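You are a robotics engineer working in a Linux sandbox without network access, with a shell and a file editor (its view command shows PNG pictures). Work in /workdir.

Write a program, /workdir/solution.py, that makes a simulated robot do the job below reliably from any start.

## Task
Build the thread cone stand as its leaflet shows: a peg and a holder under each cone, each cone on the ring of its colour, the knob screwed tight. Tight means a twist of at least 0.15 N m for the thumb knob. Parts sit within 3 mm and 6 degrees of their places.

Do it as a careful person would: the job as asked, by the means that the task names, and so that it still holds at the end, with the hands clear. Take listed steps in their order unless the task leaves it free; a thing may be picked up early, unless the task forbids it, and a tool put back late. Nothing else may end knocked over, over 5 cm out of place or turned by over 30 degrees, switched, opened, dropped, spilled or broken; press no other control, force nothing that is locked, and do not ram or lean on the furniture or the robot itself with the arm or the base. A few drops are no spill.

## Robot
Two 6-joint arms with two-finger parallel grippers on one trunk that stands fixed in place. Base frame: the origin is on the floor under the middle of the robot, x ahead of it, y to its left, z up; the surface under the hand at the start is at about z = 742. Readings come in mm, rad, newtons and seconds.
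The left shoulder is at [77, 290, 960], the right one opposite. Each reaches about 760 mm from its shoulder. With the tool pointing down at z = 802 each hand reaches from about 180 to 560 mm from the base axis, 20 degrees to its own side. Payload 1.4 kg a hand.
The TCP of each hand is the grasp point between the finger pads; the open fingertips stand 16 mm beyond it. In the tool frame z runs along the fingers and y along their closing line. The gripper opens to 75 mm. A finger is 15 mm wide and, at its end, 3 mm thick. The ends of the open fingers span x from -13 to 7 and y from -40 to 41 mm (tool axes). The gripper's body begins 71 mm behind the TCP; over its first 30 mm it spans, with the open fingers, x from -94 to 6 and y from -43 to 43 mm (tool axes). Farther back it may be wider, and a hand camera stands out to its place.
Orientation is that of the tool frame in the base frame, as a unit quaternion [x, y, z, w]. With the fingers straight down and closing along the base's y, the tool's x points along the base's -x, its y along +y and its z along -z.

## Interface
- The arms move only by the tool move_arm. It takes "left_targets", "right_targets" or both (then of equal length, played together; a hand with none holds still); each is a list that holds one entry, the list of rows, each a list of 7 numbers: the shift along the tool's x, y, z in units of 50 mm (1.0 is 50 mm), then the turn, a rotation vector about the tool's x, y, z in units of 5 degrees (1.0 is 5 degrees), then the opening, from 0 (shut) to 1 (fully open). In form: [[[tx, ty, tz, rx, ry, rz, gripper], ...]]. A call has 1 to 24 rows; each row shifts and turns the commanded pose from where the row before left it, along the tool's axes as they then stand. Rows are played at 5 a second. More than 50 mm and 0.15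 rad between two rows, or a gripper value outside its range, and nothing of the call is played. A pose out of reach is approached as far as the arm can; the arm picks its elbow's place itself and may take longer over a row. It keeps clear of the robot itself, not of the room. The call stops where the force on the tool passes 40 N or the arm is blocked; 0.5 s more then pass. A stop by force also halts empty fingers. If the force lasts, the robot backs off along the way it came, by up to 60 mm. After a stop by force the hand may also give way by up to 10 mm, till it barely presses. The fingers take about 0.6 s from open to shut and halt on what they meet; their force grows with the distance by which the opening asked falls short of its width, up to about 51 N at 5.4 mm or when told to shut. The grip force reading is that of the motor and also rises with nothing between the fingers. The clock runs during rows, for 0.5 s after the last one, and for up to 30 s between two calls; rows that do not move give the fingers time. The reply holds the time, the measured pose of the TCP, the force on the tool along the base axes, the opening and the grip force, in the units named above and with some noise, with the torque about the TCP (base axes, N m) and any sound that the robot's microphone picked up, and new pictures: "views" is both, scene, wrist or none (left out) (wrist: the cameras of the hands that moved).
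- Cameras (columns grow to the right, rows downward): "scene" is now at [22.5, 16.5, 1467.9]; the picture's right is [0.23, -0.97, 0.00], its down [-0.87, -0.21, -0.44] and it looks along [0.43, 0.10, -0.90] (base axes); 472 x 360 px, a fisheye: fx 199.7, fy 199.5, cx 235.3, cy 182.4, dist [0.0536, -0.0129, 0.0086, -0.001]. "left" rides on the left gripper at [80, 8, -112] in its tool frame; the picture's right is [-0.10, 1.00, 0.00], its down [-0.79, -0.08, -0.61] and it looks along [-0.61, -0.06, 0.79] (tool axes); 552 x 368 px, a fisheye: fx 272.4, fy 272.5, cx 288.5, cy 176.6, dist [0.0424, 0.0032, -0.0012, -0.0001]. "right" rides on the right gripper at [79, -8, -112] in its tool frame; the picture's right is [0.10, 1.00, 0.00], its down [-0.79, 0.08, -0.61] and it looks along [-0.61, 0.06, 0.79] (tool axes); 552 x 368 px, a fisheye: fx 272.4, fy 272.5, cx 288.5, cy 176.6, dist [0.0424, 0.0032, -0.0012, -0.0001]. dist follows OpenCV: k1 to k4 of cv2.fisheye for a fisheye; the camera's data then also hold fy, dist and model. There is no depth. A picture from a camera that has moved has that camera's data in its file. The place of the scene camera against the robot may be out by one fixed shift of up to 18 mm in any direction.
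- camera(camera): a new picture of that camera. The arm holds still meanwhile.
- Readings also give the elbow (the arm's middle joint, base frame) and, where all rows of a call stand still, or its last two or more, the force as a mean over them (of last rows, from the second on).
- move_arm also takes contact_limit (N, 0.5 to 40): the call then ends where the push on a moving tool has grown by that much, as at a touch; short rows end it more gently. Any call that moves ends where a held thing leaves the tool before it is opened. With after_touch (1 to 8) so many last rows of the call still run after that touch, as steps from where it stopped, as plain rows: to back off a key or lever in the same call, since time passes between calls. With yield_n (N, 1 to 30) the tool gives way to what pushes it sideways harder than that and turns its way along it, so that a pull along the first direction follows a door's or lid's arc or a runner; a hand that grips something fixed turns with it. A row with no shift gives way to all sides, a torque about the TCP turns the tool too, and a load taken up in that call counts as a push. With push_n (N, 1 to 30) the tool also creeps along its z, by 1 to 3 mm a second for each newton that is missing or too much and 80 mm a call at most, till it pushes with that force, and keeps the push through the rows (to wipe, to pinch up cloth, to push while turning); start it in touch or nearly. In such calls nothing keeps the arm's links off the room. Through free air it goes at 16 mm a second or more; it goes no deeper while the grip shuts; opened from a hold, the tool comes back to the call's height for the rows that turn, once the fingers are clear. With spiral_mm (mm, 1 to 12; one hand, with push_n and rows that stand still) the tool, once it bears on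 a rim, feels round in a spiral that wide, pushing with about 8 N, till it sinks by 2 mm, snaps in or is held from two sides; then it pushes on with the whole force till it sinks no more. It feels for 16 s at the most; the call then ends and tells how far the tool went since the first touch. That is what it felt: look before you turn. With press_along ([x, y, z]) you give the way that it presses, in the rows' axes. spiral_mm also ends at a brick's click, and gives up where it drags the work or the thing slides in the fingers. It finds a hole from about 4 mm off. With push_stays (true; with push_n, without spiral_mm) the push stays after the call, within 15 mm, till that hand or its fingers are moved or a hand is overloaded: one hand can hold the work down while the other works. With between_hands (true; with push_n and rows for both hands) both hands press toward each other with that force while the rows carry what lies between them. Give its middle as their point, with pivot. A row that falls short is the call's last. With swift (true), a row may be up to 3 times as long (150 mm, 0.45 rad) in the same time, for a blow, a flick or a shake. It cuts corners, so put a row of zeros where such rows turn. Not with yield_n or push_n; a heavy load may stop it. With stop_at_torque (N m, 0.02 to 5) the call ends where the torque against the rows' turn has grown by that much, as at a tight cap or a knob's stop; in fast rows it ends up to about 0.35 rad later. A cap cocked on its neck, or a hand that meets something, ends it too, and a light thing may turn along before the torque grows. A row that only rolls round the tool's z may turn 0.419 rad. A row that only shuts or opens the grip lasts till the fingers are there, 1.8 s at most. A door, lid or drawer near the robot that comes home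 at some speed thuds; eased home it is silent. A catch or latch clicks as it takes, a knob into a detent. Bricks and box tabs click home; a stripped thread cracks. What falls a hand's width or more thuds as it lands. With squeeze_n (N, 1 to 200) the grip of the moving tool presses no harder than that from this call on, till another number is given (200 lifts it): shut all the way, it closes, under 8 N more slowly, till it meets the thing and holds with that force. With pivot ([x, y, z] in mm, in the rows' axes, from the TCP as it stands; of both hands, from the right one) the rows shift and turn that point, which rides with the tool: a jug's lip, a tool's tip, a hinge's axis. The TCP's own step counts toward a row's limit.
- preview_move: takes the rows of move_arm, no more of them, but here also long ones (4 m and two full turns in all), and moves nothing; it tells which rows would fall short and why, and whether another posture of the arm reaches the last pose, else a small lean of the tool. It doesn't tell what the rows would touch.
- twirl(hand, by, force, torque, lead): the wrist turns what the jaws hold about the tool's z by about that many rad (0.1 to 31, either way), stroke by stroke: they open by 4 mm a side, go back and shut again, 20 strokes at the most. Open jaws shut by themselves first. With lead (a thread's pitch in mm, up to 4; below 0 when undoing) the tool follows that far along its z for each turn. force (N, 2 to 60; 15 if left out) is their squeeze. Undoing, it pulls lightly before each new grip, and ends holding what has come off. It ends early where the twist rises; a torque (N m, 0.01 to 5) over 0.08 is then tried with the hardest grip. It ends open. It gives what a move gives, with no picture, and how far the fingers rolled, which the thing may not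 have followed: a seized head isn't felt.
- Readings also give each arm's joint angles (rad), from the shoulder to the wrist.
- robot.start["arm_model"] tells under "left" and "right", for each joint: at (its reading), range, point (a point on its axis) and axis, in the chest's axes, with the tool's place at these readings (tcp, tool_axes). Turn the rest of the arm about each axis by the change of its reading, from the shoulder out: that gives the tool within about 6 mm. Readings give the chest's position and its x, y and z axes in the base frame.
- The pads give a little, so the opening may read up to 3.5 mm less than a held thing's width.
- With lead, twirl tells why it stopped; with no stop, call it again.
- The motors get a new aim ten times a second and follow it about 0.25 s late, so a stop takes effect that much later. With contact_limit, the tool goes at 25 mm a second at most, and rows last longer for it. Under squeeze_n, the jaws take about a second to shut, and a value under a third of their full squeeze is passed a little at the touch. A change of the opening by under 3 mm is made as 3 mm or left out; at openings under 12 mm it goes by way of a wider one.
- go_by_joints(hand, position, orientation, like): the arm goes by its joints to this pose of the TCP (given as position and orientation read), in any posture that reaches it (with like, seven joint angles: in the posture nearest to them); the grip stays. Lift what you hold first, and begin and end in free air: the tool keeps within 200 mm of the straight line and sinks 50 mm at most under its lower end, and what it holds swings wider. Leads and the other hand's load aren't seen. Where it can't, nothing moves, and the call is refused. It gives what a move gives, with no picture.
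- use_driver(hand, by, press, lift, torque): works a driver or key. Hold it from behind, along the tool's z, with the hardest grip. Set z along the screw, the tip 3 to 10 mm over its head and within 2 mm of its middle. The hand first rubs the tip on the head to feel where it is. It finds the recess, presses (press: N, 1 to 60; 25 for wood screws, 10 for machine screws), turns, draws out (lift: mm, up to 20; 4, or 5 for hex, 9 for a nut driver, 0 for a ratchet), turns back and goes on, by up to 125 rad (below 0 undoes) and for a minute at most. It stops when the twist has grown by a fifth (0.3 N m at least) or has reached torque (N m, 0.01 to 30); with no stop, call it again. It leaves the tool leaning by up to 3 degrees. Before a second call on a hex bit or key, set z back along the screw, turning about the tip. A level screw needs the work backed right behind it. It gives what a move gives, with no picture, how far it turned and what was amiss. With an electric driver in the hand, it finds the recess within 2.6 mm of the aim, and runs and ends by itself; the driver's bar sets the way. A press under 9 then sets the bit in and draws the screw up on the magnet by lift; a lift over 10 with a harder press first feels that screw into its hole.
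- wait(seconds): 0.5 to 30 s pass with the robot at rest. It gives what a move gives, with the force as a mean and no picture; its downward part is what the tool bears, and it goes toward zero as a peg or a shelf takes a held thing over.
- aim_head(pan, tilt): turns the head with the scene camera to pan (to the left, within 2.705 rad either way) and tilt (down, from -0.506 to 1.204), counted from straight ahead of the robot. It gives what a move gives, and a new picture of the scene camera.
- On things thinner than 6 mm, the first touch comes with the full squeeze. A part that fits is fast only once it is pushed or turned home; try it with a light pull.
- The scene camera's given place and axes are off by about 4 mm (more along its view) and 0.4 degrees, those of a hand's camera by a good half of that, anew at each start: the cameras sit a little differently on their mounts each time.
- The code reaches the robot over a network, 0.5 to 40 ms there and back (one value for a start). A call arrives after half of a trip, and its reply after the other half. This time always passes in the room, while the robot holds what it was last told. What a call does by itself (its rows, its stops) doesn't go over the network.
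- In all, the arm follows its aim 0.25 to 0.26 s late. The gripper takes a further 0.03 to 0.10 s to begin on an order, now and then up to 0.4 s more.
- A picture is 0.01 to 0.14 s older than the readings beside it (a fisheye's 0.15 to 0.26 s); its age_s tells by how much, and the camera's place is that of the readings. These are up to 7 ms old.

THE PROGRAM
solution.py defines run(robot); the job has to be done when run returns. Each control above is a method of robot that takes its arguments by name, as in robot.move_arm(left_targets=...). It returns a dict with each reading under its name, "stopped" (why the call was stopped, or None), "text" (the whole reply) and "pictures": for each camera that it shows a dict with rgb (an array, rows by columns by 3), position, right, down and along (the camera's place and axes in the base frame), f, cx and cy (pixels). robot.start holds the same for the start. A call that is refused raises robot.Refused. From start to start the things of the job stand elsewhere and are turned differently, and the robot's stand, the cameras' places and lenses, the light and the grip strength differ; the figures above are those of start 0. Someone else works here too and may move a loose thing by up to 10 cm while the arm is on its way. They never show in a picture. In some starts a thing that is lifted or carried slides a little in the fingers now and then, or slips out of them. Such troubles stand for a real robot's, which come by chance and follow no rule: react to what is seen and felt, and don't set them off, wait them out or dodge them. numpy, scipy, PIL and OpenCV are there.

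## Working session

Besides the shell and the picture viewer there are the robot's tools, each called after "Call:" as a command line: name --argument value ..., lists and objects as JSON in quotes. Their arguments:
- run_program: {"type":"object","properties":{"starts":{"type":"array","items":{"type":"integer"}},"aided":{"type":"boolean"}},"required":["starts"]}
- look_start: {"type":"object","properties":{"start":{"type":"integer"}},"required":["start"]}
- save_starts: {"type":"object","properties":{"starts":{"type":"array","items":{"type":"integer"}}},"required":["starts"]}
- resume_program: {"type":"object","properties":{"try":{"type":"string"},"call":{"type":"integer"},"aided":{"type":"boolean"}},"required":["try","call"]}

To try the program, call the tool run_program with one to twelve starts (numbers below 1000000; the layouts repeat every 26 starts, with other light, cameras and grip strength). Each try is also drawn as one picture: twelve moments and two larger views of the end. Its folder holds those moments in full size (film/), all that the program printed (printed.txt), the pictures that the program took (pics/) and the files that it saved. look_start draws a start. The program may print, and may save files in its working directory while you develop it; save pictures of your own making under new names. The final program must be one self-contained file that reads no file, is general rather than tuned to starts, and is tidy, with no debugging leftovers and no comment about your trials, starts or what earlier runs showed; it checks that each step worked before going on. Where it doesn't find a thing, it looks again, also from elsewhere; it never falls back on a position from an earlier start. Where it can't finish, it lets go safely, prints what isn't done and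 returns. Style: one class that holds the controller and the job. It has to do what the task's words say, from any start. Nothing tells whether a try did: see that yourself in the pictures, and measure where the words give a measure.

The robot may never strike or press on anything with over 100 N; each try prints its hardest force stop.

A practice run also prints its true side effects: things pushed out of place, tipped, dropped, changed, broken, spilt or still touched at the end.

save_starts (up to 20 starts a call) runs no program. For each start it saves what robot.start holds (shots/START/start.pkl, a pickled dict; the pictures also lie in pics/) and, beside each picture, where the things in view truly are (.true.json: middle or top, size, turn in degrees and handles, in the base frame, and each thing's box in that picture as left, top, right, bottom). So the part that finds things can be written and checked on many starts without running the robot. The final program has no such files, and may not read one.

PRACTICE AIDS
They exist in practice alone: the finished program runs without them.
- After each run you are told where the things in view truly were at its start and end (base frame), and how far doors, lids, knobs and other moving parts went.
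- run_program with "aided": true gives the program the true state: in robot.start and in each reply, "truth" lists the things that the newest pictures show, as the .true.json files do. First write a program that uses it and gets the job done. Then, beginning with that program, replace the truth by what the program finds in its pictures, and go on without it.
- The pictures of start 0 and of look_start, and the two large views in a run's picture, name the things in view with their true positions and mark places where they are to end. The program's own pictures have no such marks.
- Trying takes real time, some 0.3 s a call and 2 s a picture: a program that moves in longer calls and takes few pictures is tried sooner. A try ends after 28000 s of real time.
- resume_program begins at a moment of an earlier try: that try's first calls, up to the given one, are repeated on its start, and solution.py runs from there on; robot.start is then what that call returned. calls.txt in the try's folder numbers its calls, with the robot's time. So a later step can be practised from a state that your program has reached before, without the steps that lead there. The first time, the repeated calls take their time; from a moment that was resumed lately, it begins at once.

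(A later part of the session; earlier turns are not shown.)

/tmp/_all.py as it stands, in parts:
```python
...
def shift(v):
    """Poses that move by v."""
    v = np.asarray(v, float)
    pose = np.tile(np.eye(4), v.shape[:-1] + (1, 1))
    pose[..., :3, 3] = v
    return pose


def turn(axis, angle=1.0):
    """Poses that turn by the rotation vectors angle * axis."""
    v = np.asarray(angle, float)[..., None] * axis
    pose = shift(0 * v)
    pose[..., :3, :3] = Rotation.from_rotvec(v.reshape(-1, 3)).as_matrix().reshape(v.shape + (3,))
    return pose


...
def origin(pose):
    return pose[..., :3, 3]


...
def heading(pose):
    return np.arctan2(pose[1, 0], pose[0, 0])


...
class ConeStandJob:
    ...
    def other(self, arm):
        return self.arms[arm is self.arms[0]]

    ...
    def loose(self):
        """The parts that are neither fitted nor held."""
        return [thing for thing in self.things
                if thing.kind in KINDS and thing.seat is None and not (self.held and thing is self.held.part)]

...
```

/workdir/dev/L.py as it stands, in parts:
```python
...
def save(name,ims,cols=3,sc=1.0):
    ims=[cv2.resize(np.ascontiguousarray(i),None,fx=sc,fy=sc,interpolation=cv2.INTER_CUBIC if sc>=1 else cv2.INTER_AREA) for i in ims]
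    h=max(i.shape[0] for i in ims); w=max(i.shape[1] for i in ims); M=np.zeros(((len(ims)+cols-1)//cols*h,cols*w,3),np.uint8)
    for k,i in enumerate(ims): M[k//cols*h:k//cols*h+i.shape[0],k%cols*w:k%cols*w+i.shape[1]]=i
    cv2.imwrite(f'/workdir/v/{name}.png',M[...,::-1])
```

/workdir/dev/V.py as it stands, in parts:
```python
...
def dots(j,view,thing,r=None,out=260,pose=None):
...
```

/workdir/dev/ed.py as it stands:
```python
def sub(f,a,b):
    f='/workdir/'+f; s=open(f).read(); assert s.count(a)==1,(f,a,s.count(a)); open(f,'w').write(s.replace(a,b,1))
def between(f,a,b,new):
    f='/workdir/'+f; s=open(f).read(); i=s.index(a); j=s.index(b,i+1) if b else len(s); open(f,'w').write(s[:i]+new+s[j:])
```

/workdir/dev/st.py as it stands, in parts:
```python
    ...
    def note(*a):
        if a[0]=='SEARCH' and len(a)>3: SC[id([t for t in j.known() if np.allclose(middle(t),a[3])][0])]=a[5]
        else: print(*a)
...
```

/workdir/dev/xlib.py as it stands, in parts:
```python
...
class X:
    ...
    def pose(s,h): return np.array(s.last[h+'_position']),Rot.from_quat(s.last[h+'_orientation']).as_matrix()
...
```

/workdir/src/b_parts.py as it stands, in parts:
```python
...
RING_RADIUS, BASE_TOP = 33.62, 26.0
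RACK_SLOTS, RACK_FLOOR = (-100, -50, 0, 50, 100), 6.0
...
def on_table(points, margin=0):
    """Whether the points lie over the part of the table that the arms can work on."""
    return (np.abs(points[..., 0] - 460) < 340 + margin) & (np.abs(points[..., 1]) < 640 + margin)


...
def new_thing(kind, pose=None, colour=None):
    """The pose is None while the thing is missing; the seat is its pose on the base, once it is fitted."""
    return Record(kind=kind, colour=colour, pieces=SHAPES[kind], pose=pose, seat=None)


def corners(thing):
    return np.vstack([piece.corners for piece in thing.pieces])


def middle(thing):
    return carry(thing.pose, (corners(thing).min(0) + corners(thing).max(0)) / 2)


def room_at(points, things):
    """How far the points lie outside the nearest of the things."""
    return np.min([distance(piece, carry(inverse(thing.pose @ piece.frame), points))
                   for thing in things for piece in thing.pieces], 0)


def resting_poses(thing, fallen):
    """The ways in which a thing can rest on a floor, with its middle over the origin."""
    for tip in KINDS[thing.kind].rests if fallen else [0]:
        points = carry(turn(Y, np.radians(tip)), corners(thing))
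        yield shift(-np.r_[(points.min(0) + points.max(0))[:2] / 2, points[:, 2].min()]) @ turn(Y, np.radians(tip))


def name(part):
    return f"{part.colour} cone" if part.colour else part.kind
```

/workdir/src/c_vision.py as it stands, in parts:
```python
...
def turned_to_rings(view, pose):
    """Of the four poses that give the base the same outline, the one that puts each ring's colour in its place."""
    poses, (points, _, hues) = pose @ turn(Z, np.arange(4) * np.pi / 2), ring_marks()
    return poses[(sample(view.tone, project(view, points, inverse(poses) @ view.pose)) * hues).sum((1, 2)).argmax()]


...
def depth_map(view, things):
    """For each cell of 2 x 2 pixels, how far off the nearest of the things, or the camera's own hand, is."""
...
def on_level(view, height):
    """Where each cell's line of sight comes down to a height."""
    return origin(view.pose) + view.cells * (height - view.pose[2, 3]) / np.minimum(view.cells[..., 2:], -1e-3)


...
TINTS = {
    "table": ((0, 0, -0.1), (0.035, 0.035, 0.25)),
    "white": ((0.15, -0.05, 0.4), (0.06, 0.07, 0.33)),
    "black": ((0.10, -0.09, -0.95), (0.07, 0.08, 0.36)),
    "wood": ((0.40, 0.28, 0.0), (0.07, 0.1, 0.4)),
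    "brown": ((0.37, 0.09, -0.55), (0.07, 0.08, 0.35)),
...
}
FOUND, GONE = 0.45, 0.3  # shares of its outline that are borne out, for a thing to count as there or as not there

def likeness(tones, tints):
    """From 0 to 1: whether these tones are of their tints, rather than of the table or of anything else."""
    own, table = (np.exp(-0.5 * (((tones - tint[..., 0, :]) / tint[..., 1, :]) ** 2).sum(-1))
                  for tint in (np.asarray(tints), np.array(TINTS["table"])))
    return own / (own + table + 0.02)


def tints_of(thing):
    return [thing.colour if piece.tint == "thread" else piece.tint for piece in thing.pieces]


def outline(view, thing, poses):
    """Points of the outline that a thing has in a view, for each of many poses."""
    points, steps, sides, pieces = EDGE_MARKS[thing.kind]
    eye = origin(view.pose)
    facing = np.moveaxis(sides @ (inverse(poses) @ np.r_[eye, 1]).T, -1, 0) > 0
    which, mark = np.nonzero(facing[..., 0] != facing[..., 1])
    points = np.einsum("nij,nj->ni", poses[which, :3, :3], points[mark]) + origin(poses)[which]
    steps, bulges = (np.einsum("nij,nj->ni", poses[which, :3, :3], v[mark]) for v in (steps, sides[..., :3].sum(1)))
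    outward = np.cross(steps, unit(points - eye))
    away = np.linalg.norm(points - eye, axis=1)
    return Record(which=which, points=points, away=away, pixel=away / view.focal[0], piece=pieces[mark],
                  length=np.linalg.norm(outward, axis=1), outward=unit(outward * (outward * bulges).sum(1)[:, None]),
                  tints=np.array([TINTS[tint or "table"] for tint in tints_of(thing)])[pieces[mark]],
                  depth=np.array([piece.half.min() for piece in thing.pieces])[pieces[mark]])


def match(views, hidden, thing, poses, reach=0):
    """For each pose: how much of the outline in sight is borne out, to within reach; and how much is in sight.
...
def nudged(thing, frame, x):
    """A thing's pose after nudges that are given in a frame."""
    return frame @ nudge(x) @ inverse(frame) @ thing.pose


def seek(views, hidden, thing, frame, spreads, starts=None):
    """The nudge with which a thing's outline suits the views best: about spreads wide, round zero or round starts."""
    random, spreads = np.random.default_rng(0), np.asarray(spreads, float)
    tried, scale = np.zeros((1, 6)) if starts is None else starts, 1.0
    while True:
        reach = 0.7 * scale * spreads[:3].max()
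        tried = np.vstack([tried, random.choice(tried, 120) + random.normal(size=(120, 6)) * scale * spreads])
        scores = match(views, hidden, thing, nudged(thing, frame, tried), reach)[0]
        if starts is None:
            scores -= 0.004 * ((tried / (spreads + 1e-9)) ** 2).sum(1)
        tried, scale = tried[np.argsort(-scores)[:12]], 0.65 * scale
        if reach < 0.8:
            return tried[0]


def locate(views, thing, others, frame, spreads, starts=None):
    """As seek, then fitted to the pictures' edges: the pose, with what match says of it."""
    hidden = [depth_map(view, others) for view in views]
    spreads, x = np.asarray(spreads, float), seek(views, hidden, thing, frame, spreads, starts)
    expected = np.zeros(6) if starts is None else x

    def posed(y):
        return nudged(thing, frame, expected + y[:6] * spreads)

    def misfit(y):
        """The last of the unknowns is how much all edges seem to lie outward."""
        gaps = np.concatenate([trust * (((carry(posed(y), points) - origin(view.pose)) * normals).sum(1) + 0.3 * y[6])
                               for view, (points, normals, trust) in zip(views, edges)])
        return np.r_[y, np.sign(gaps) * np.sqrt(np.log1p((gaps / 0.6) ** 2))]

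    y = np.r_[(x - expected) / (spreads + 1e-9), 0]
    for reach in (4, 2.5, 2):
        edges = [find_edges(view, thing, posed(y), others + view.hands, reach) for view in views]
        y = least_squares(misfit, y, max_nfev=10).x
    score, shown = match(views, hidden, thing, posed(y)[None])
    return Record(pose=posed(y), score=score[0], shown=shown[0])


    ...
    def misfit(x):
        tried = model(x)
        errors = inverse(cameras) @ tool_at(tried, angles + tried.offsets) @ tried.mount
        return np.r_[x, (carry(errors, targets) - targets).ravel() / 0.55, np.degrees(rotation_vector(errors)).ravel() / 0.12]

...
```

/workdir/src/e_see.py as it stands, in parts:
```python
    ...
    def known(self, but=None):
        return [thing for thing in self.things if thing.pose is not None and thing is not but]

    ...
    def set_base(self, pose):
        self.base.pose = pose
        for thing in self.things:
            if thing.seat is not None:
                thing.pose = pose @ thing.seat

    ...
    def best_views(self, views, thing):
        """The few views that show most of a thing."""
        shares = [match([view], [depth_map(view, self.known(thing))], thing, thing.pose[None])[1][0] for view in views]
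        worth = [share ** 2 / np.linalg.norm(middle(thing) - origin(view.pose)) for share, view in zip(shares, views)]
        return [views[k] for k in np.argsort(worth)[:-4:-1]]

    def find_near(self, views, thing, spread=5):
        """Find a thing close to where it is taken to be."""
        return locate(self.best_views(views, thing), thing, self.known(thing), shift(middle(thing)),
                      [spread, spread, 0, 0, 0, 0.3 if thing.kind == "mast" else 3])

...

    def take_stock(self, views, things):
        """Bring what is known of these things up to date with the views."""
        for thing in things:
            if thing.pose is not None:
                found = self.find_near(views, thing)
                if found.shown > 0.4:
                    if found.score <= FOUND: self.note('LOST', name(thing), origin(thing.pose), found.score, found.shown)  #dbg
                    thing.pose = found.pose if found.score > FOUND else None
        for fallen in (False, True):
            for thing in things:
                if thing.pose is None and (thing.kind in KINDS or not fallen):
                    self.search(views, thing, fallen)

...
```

View /workdir/v/a.png

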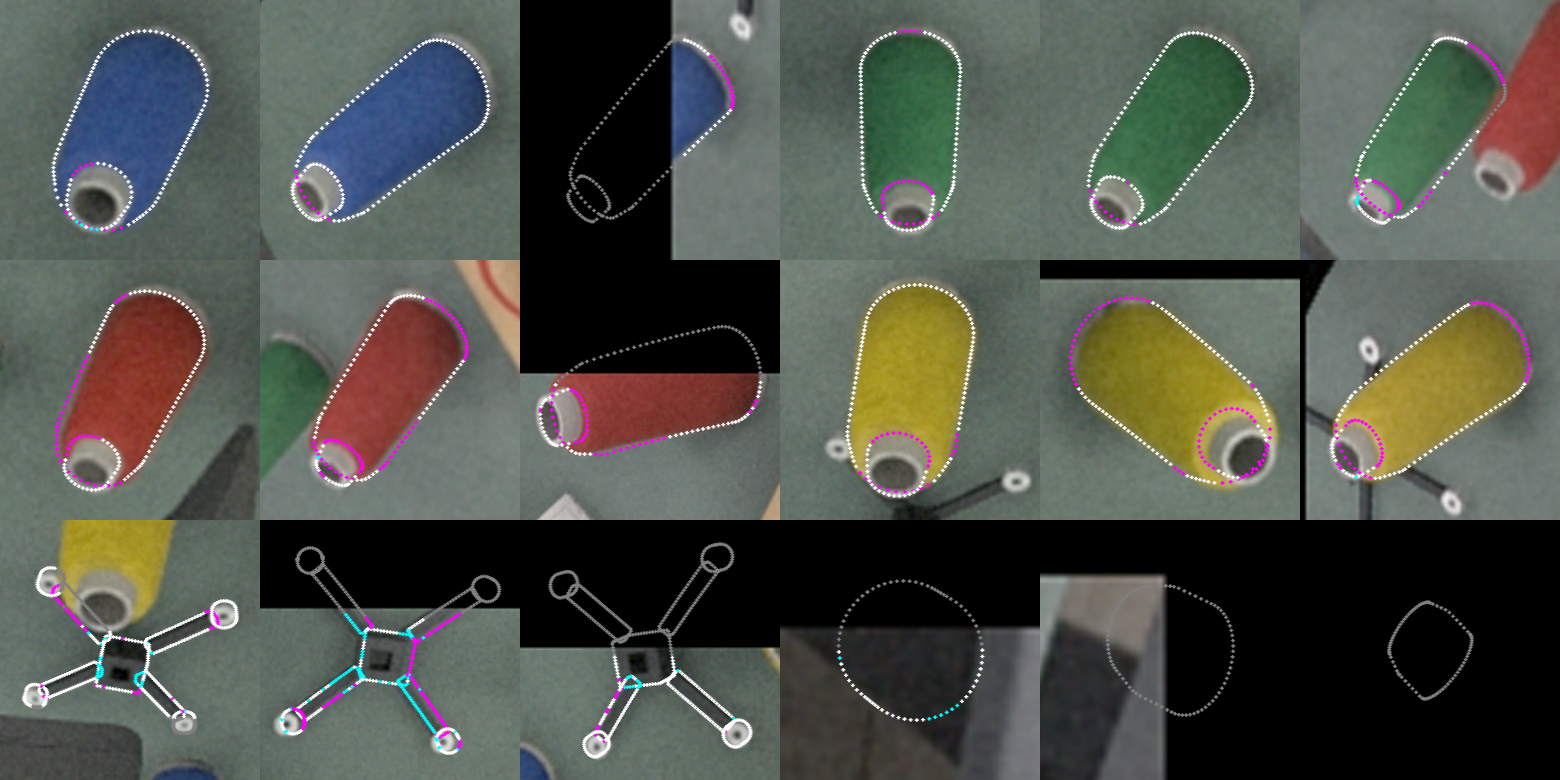

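```bash
cd /workdir && cat > /tmp/e.py <<'E'
exec(open('/workdir/dev/ed.py').read())
between('src/c_vision.py','def seek(','    def misfit(y):','''def seek(views, hidden, thing, frame, spreads):
    """The nudge, about spreads wide, with which a thing's outline suits the views best."""
    random, tried, scale = np.random.default_rng(0), np.zeros((1, 6)), 1.0
    while True:
        reach = 0.7 * scale * spreads[:3].max()
        tried = np.vstack([tried, random.choice(tried, 120) + random.normal(size=(120, 6)) * scale * spreads])
        scores = match(views, hidden, thing, nudged(thing, frame, tried), reach)[0]
        scores -= 0.004 * ((tried / (spreads + 1e-9)) ** 2).sum(1)
        tried, scale = tried[np.argsort(-scores)[:12]], 0.65 * scale
        if reach < 1:
            return tried[0]


def locate(views, thing, others, frame, spreads):
    """As seek, then fitted to the pictures' edges: the pose, with what match says of it."""
    hidden, spreads = [depth_map(view, others) for view in views], np.asarray(spreads, float)

    def posed(y):
        return nudged(thing, frame, y[:6] * spreads)

''')
sub('src/c_vision.py','y = np.r_[(x - expected) / (spreads + 1e-9), 0]','y = np.r_[seek(views, hidden, thing, frame, spreads) / (spreads + 1e-9), 0]')
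sub('src/c_vision.py','score, shown = match(views, hidden, thing, posed(y)[None])','score, shown = match(views, hidden, thing, posed(y)[None], 2.0)')
sub('src/c_vision.py','def outline(view','''def blob_shares(cells):
    """For each cell that is set, a weight that gives all blobs of some size the same in sum."""
    _, labels, stats, _ = cv2.connectedComponentsWithStats(cells.astype(np.uint8))
    inward = cv2.distanceTransform(cells.astype(np.uint8), cv2.DIST_L2, 3)[cells] ** 2
    return inward / np.bincount(labels[cells], inward)[labels[cells]] * np.minimum(stats[labels[cells], 4] / 30, 1) ** 2


def outline(view''')
between('src/e_see.py','    def find_near(','    def take_stock(','''    def find_near(self, views, thing, spread=4, spin=3):
        """Find a thing close to where it is taken to be."""
        return locate(self.best_views(views, thing), thing, self.known(thing), shift(middle(thing)),
                      [spread, spread, 0, 0, 0, spin])

    def guesses(self, views, thing, fallen):
        """A few poses that a missing thing may have, where the views show its tint."""
        tint, spin = tints_of(thing)[0], 180 if fallen else 90 if thing is self.rack else 45
        alike = [other for other in self.known() if other.pieces[0].tint in (tint, None)]
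        seeds = [(likeness(view.tone[::2, ::2], TINTS[tint]) > 0.6) & np.isinf(depth_map(view, alike)) for view in views]
        shares = np.concatenate([blob_shares(cells) for cells in seeds])
        hidden = [depth_map(view, self.known()) for view in views]
        for floor in (0, BASE_TOP) if fallen else (0,):
            for rest in resting_poses(thing, fallen):
                guess = new_thing(thing.kind, shift((self.table + floor) * Z) @ rest)
                spots = np.vstack([on_level(view, middle(guess)[2])[cells] for view, cells in zip(views, seeds)]) * [1, 1, 0]
                odds = shares * on_table(spots) * ((room_at(spots + (self.table + 20) * Z, self.known()) < 0) == bool(floor))
                if odds.any():
                    spots = self.random.choice(spots, 1000, p=odds / odds.sum())
                    poses = shift(spots) @ turn(Z, np.radians(self.random.uniform(-spin, spin, 1000))) @ guess.pose
                    scores = match(views, hidden, thing, poses, 0.7 * leeway(thing))[0]
                    for _ in range(4):
                        if scores.max() > 0.15:
                            yield poses[scores.argmax()]
                            scores[np.linalg.norm(spots - spots[scores.argmax()], axis=1) < 3 * leeway(thing)] = 0

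    def search(self, views, thing, fallen):
        """Look all over the views for a missing thing: standing as it was laid out, or fallen in any way."""
        if thing.kind in ("peg", "mast") and not fallen and self.rack.pose is not None:
            poses, spreads = [self.rack.pose @ shift([x, 0, RACK_FLOOR]) for x in RACK_SLOTS], (3, 0)
        else:
            poses, spreads = self.guesses(views, thing, fallen), (leeway(thing), 12)
        best = Record(score=FOUND, pose=None)
        for guess in (new_thing(thing.kind, pose, thing.colour) for pose in poses):
            if best.score < SURE and room_at(middle(guess), self.known()) > 3:
                found = self.find_near(views, guess, *spreads)
                if found.score > best.score and found.shown > 0.5:
                    best = found
        thing.pose = best.pose
        if thing is self.base and best.pose is not None:
            self.set_base(turned_to_rings(self.best_views(views, thing)[0], best.pose))
        self.note('SEARCH', name(thing), fallen, *([] if best.pose is None else [middle(thing), best.pose[2, 2], best.score, best.shown]))  #dbg

''')
sub('src/c_vision.py','FOUND, GONE = 0.45, 0.3  # shares of its outline that are borne out, for a thing to count as there or as not there','SURE, FOUND, GONE = 0.8, 0.45, 0.3  # shares of a thing\'s outline that are borne out')
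sub('src/b_parts.py','def room_at(','''def leeway(thing):
    """How far off a first guess of a thing's place may be."""
    return np.ptp(thing.pieces[0].corners, axis=0).max() ** 0.5


def room_at(''')
E
python /tmp/e.py; python dev/st.py 27,29,33,35,38,40,48
```

```text
SEARCH leaflet False
27 1.2921087741851807 dict_values([np.float64(0.8726329215808227), np.float64(0.8511566640737184)])
   21.5s ba0/1(.87) leaflet:MISSING co5(.86) co5(.75) co4(.69) co3(.67) ma3(.74) pe1(.95) pe2(.94) pe1(.92) pe2(.68) cr4(.61) ho3(.97) ho3(.79) ho2(.85) ho2(.59) kn2(.79)
SEARCH leaflet False
29 1.5277738571166992 dict_values([np.float64(0.8092726474254974), np.float64(0.6873182768974814)])
SEARCH cross False
   36.0s ba0/0(.81) leaflet:MISSING co6(.71) co5(.66) co8(.76) co3(.66) ma4(.82) pe4(.95) pe4(.95) pe4(.82) pe3(.89) cr4(.66) ho2(.85) ho2(.87) ho3(.75) ho4(.68) kn3(.80)
SEARCH leaflet False
33 1.2118110656738281 dict_values([np.float64(0.7698865466742661), np.float64(0.881138470261719)])
   18.2s ba0/-0(.77) leaflet:MISSING co2(.64) co2(.60) co6(.72) co3(.55) ma1(.89) pe1(.97) pe1(.99) pe1(.98) pe1(.97) cr1(.89) ho1(1.02) ho1(.99) ho0(.95) ho2(.83) kn2(.85)
35 0.8552854061126709 dict_values([np.float64(0.9230923717860404), np.float64(0.9046585094430547), np.float64(0.8754095633295672)])
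   16.7s ba0/0(.92) co1(.56) co19(.69) co3(.68) co1(.59) ma1(.90) pe1(.94) pe0(.94) pe1(.90) pe1(.93) cr1(.85) ho3(1.02) ho3(1.00) ho1(.95) ho2(1.00) kn2(.98)
SEARCH leaflet False
38 1.0954492092132568 dict_values([np.float64(0.8642633867179753), np.float64(0.9269501074924276)])
   17.4s ba0/-0(.86) leaflet:MISSING co2(.50) co0(.62) co2(.57) co3(.52) ma1(.78) pe1(.77) pe1(.74) pe1(.73) pe1(.71) cr2(.94) ho1(.94) ho1(.95) ho2(.94) ho2(.97) kn1(.97)
SEARCH leaflet False
40 1.140887975692749 dict_values([np.float64(0.9493346451543223), np.float64(0.8785999839913178)])
   17.6s ba0/0(.95) leaflet:MISSING co3(.61) co5(.72) co3(.57) co3(.52) ma1(.94) pe1(.97) pe2(.96) pe1(.94) pe2(.98) cr0(.80) ho1(1.01) ho1(.99) ho0(1.02) ho1(.96) kn1(.92)
SEARCH leaflet False
48 1.0651750564575195 dict_values([np.float64(0.8349007141807506), np.float64(0.8650466312826548)])
   17.4s ba0/0(.83) leaflet:MISSING co2(.61) co1(.57) co1(.53) co1(.48) ma2(.91) pe2(.95) pe2(.91) pe3(.96) pe3(.94) cr2(.90) ho1(.95) ho1(.94) ho1(.89) ho1(.85) kn0(.81)
```

```bash
cd /workdir && cat > /tmp/a.py <<'E'
exec(open('/workdir/dev/st.py').read())
ims=[dots(j,v,t) for t in j.things if t.kind in('cone',) and t.pose is not None for v in j.best_views(V,t)]
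j.table+=d[2]
for t in j.known(j.trunk): t.pose=shift(d)@t.pose
for t in j.loose(): t.pose=None
for p in j.guesses([v],j.leaflet,False):
    g=new_thing('leaflet',p); f=j.find_near([v],g,20,12); print(origin(p),heading(p),origin(f.pose),heading(f.pose),f.score); ims.append(dots(j,v,g,pose=f.pose))
ims.append(np.repeat((likeness(v.tone,TINTS['white'])[40:300,120:380]*255).astype(np.uint8)[...,None],3,2))
save('a',ims,6,1)
E
python /tmp/a.py 48,
```

```text
SEARCH leaflet False
48 1.0309174060821533 dict_values([np.float64(0.8349007141807506), np.float64(0.8650466312826548)])
   16.8s ba0/0(.83) leaflet:MISSING co2(.61) co1(.57) co1(.53) co1(.48) ma2(.91) pe2(.95) pe2(.91) pe3(.96) pe3(.94) cr2(.90) ho1(.95) ho1(.94) ho1(.89) ho1(.85) kn0(.81)
[756.1  19.4 742.4] -0.1002127830601063 [757.   24.5 742.4] -0.0456513153403074 0.9182552284192151
[146.8 562.1 742.4] -0.1693959998050445 [149.8 554.8 742.4] -0.27930256276896304 0.2536541449006951
[524.7 174.8 742.4] 0.3915784572657685 [555.9 181.8 742.4] 0.10441688931229703 0.16996797517505383
[327.5 631.2 742.4] -0.3384005956436273 [327.4 639.1 742.4] -0.3047560365218734 0.15192031504119372
```

View /workdir/v/a.png

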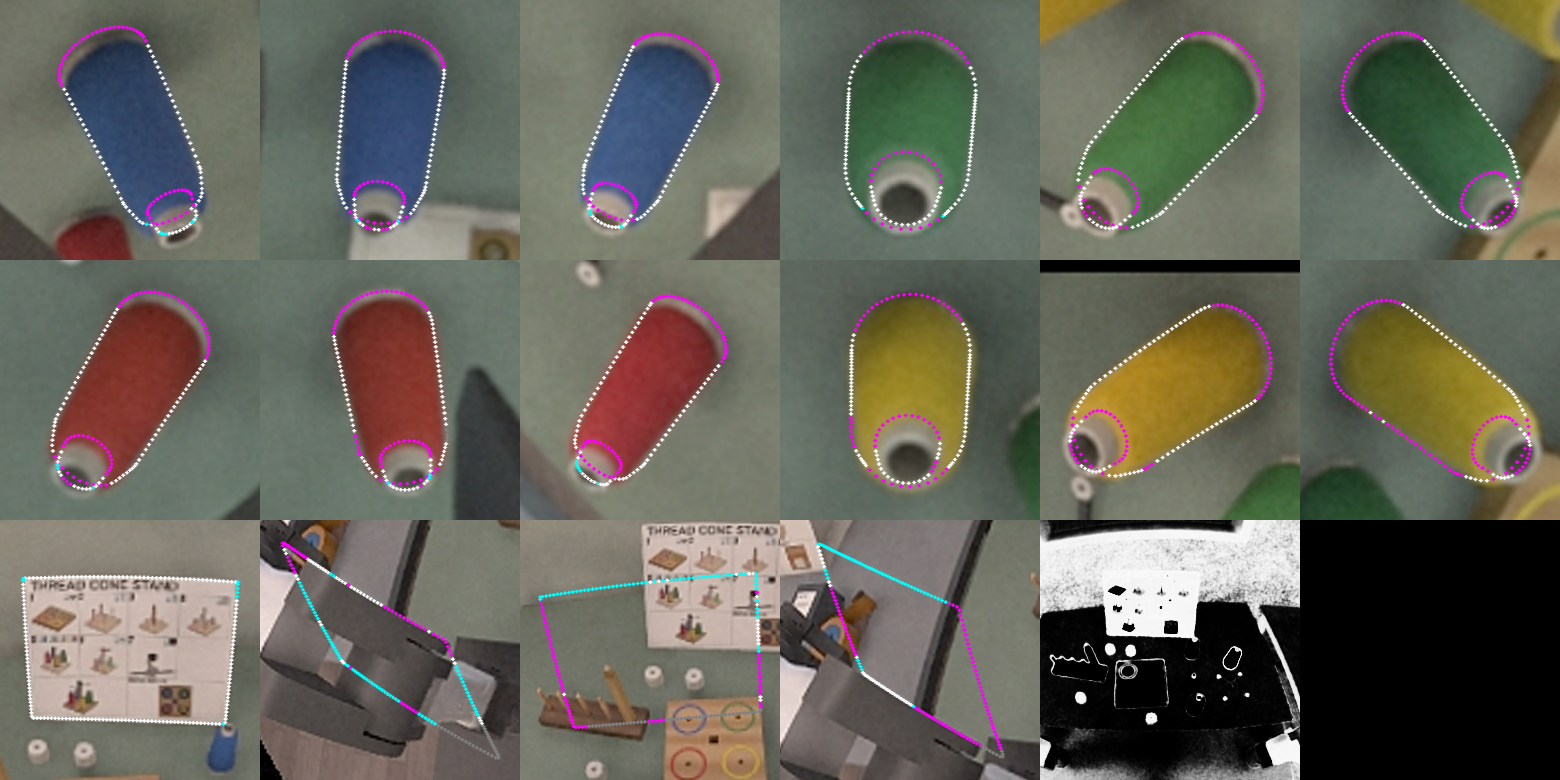

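```bash
cd /workdir && cat > /tmp/e.py <<'E'
exec(open('/workdir/dev/ed.py').read())
sub('src/b_parts.py','''    return np.vstack([piece.corners for piece in thing.pieces])''','''    return np.vstack([piece.corners for piece in thing.pieces] + [0 * Z])''')
sub('src/c_vision.py','''    inward = cv2.distanceTransform(cells.astype(np.uint8), cv2.DIST_L2, 3)[cells] ** 2''','''    inward = np.minimum(cv2.distanceTransform(cells.astype(np.uint8), cv2.DIST_L2, 3)[cells], 4) ** 2''')
between('src/e_see.py','        shares = np.concatenate([blob','                if odds.any','''        hidden = [depth_map(view, self.known()) for view in views]
        for floor in (0, BASE_TOP) if fallen else (0,):
            for rest in resting_poses(thing, fallen):
                guess = new_thing(thing.kind, shift((self.table + floor) * Z) @ rest)
                levels = [on_level(view, middle(guess)[2]) * [1, 1, 0] for view in views]
                blobs = [cells & on_table(level) for cells, level in zip(seeds, levels)]
                spots = np.vstack([level[cells] for cells, level in zip(blobs, levels)])
                odds = np.concatenate([blob_shares(cells) for cells in blobs])
                odds *= (room_at(spots + (self.table + 20) * Z, self.known()) < 0) == bool(floor)
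''')
E
python /tmp/e.py; python dev/st.py 27,29,33,35,38,40,48
```

```text
27 0.7702593803405762 dict_values([np.float64(0.8751602380166246), np.float64(0.9344239901410359), np.float64(0.8511566640737184)])
   19.0s ba0/1(.88) co4(.88) co4(.84) co3(.75) co1(.75) ma3(.74) pe1(.95) pe2(.94) pe1(.93) pe2(.68) cr4(.62) ho3(.97) ho2(.85) ho3(.79) ho471(.86) kn2(.79)
29 1.0734245777130127 dict_values([np.float64(0.8101374613349283), np.float64(0.9294344798453218), np.float64(0.6873182768974814)])
SEARCH cross False
SEARCH cross True
   31.3s ba0/0(.81) co3(.79) co3(.84) co2(.73) co2(.75) ma4(.82) pe4(.95) pe4(.95) pe4(.84) pe3(.89) cross:MISSING ho2(.85) ho2(.87) ho3(.74) ho4(.68) kn3(.80)
33 1.448420524597168 dict_values([np.float64(0.7710447900025451), np.float64(0.6852098646481406), np.float64(0.8804499806467557)])
   13.9s ba0/-0(.77) co1(.81) co2(.83) co3(.77) co3(.63) ma1(.89) pe1(.97) pe1(.99) pe1(.98) pe1(.97) cr1(.89) ho1(1.02) ho1(.99) ho0(.95) ho2(.83) kn2(.86)
35 0.6872975826263428 dict_values([np.float64(0.9349598422942331), np.float64(0.901266456925502), np.float64(0.8744201115565611)])
   13.3s ba0/0(.93) co1(.65) co2(.90) co1(.82) co2(.65) ma1(.90) pe1(.94) pe0(.94) pe1(.90) pe1(.93) cr1(.84) ho3(1.00) ho3(1.02) ho1(.95) ho2(1.00) kn2(.98)
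38 1.0404813289642334 dict_values([np.float64(0.8638129921410653), np.float64(0.6373305216747779), np.float64(0.9266775214898783)])
   16.0s ba0/-0(.86) co2(.63) co1(.75) co3(.63) co2(.58) ma1(.78) pe1(.77) pe1(.74) pe1(.73) pe1(.71) cr2(.94) ho1(.94) ho1(.97) ho2(.94) ho2(.97) kn1(.97)
40 1.2790439128875732 dict_values([np.float64(0.9498652682908253), np.float64(0.7488525249709211), np.float64(0.879247847753492)])
   15.2s ba0/0(.95) co2(.80) co3(.89) co2(.77) co2(.64) ma1(.94) pe1(.97) pe2(.96) pe1(.94) pe2(.98) cr0(.80) ho1(1.01) ho1(.96) ho1(.99) ho0(1.02) kn1(.92)
48 1.118356466293335 dict_values([np.float64(0.8349007141807506), np.float64(0.9182733043359267), np.float64(0.8648473090596711)])
   16.4s ba0/0(.83) co2(.74) co1(.76) co1(.64) co0(.62) ma2(.91) pe2(.95) pe2(.91) pe3(.96) pe3(.94) cr2(.90) ho1(.95) ho1(.94) ho1(.85) ho1(.89) kn0(.81)
```

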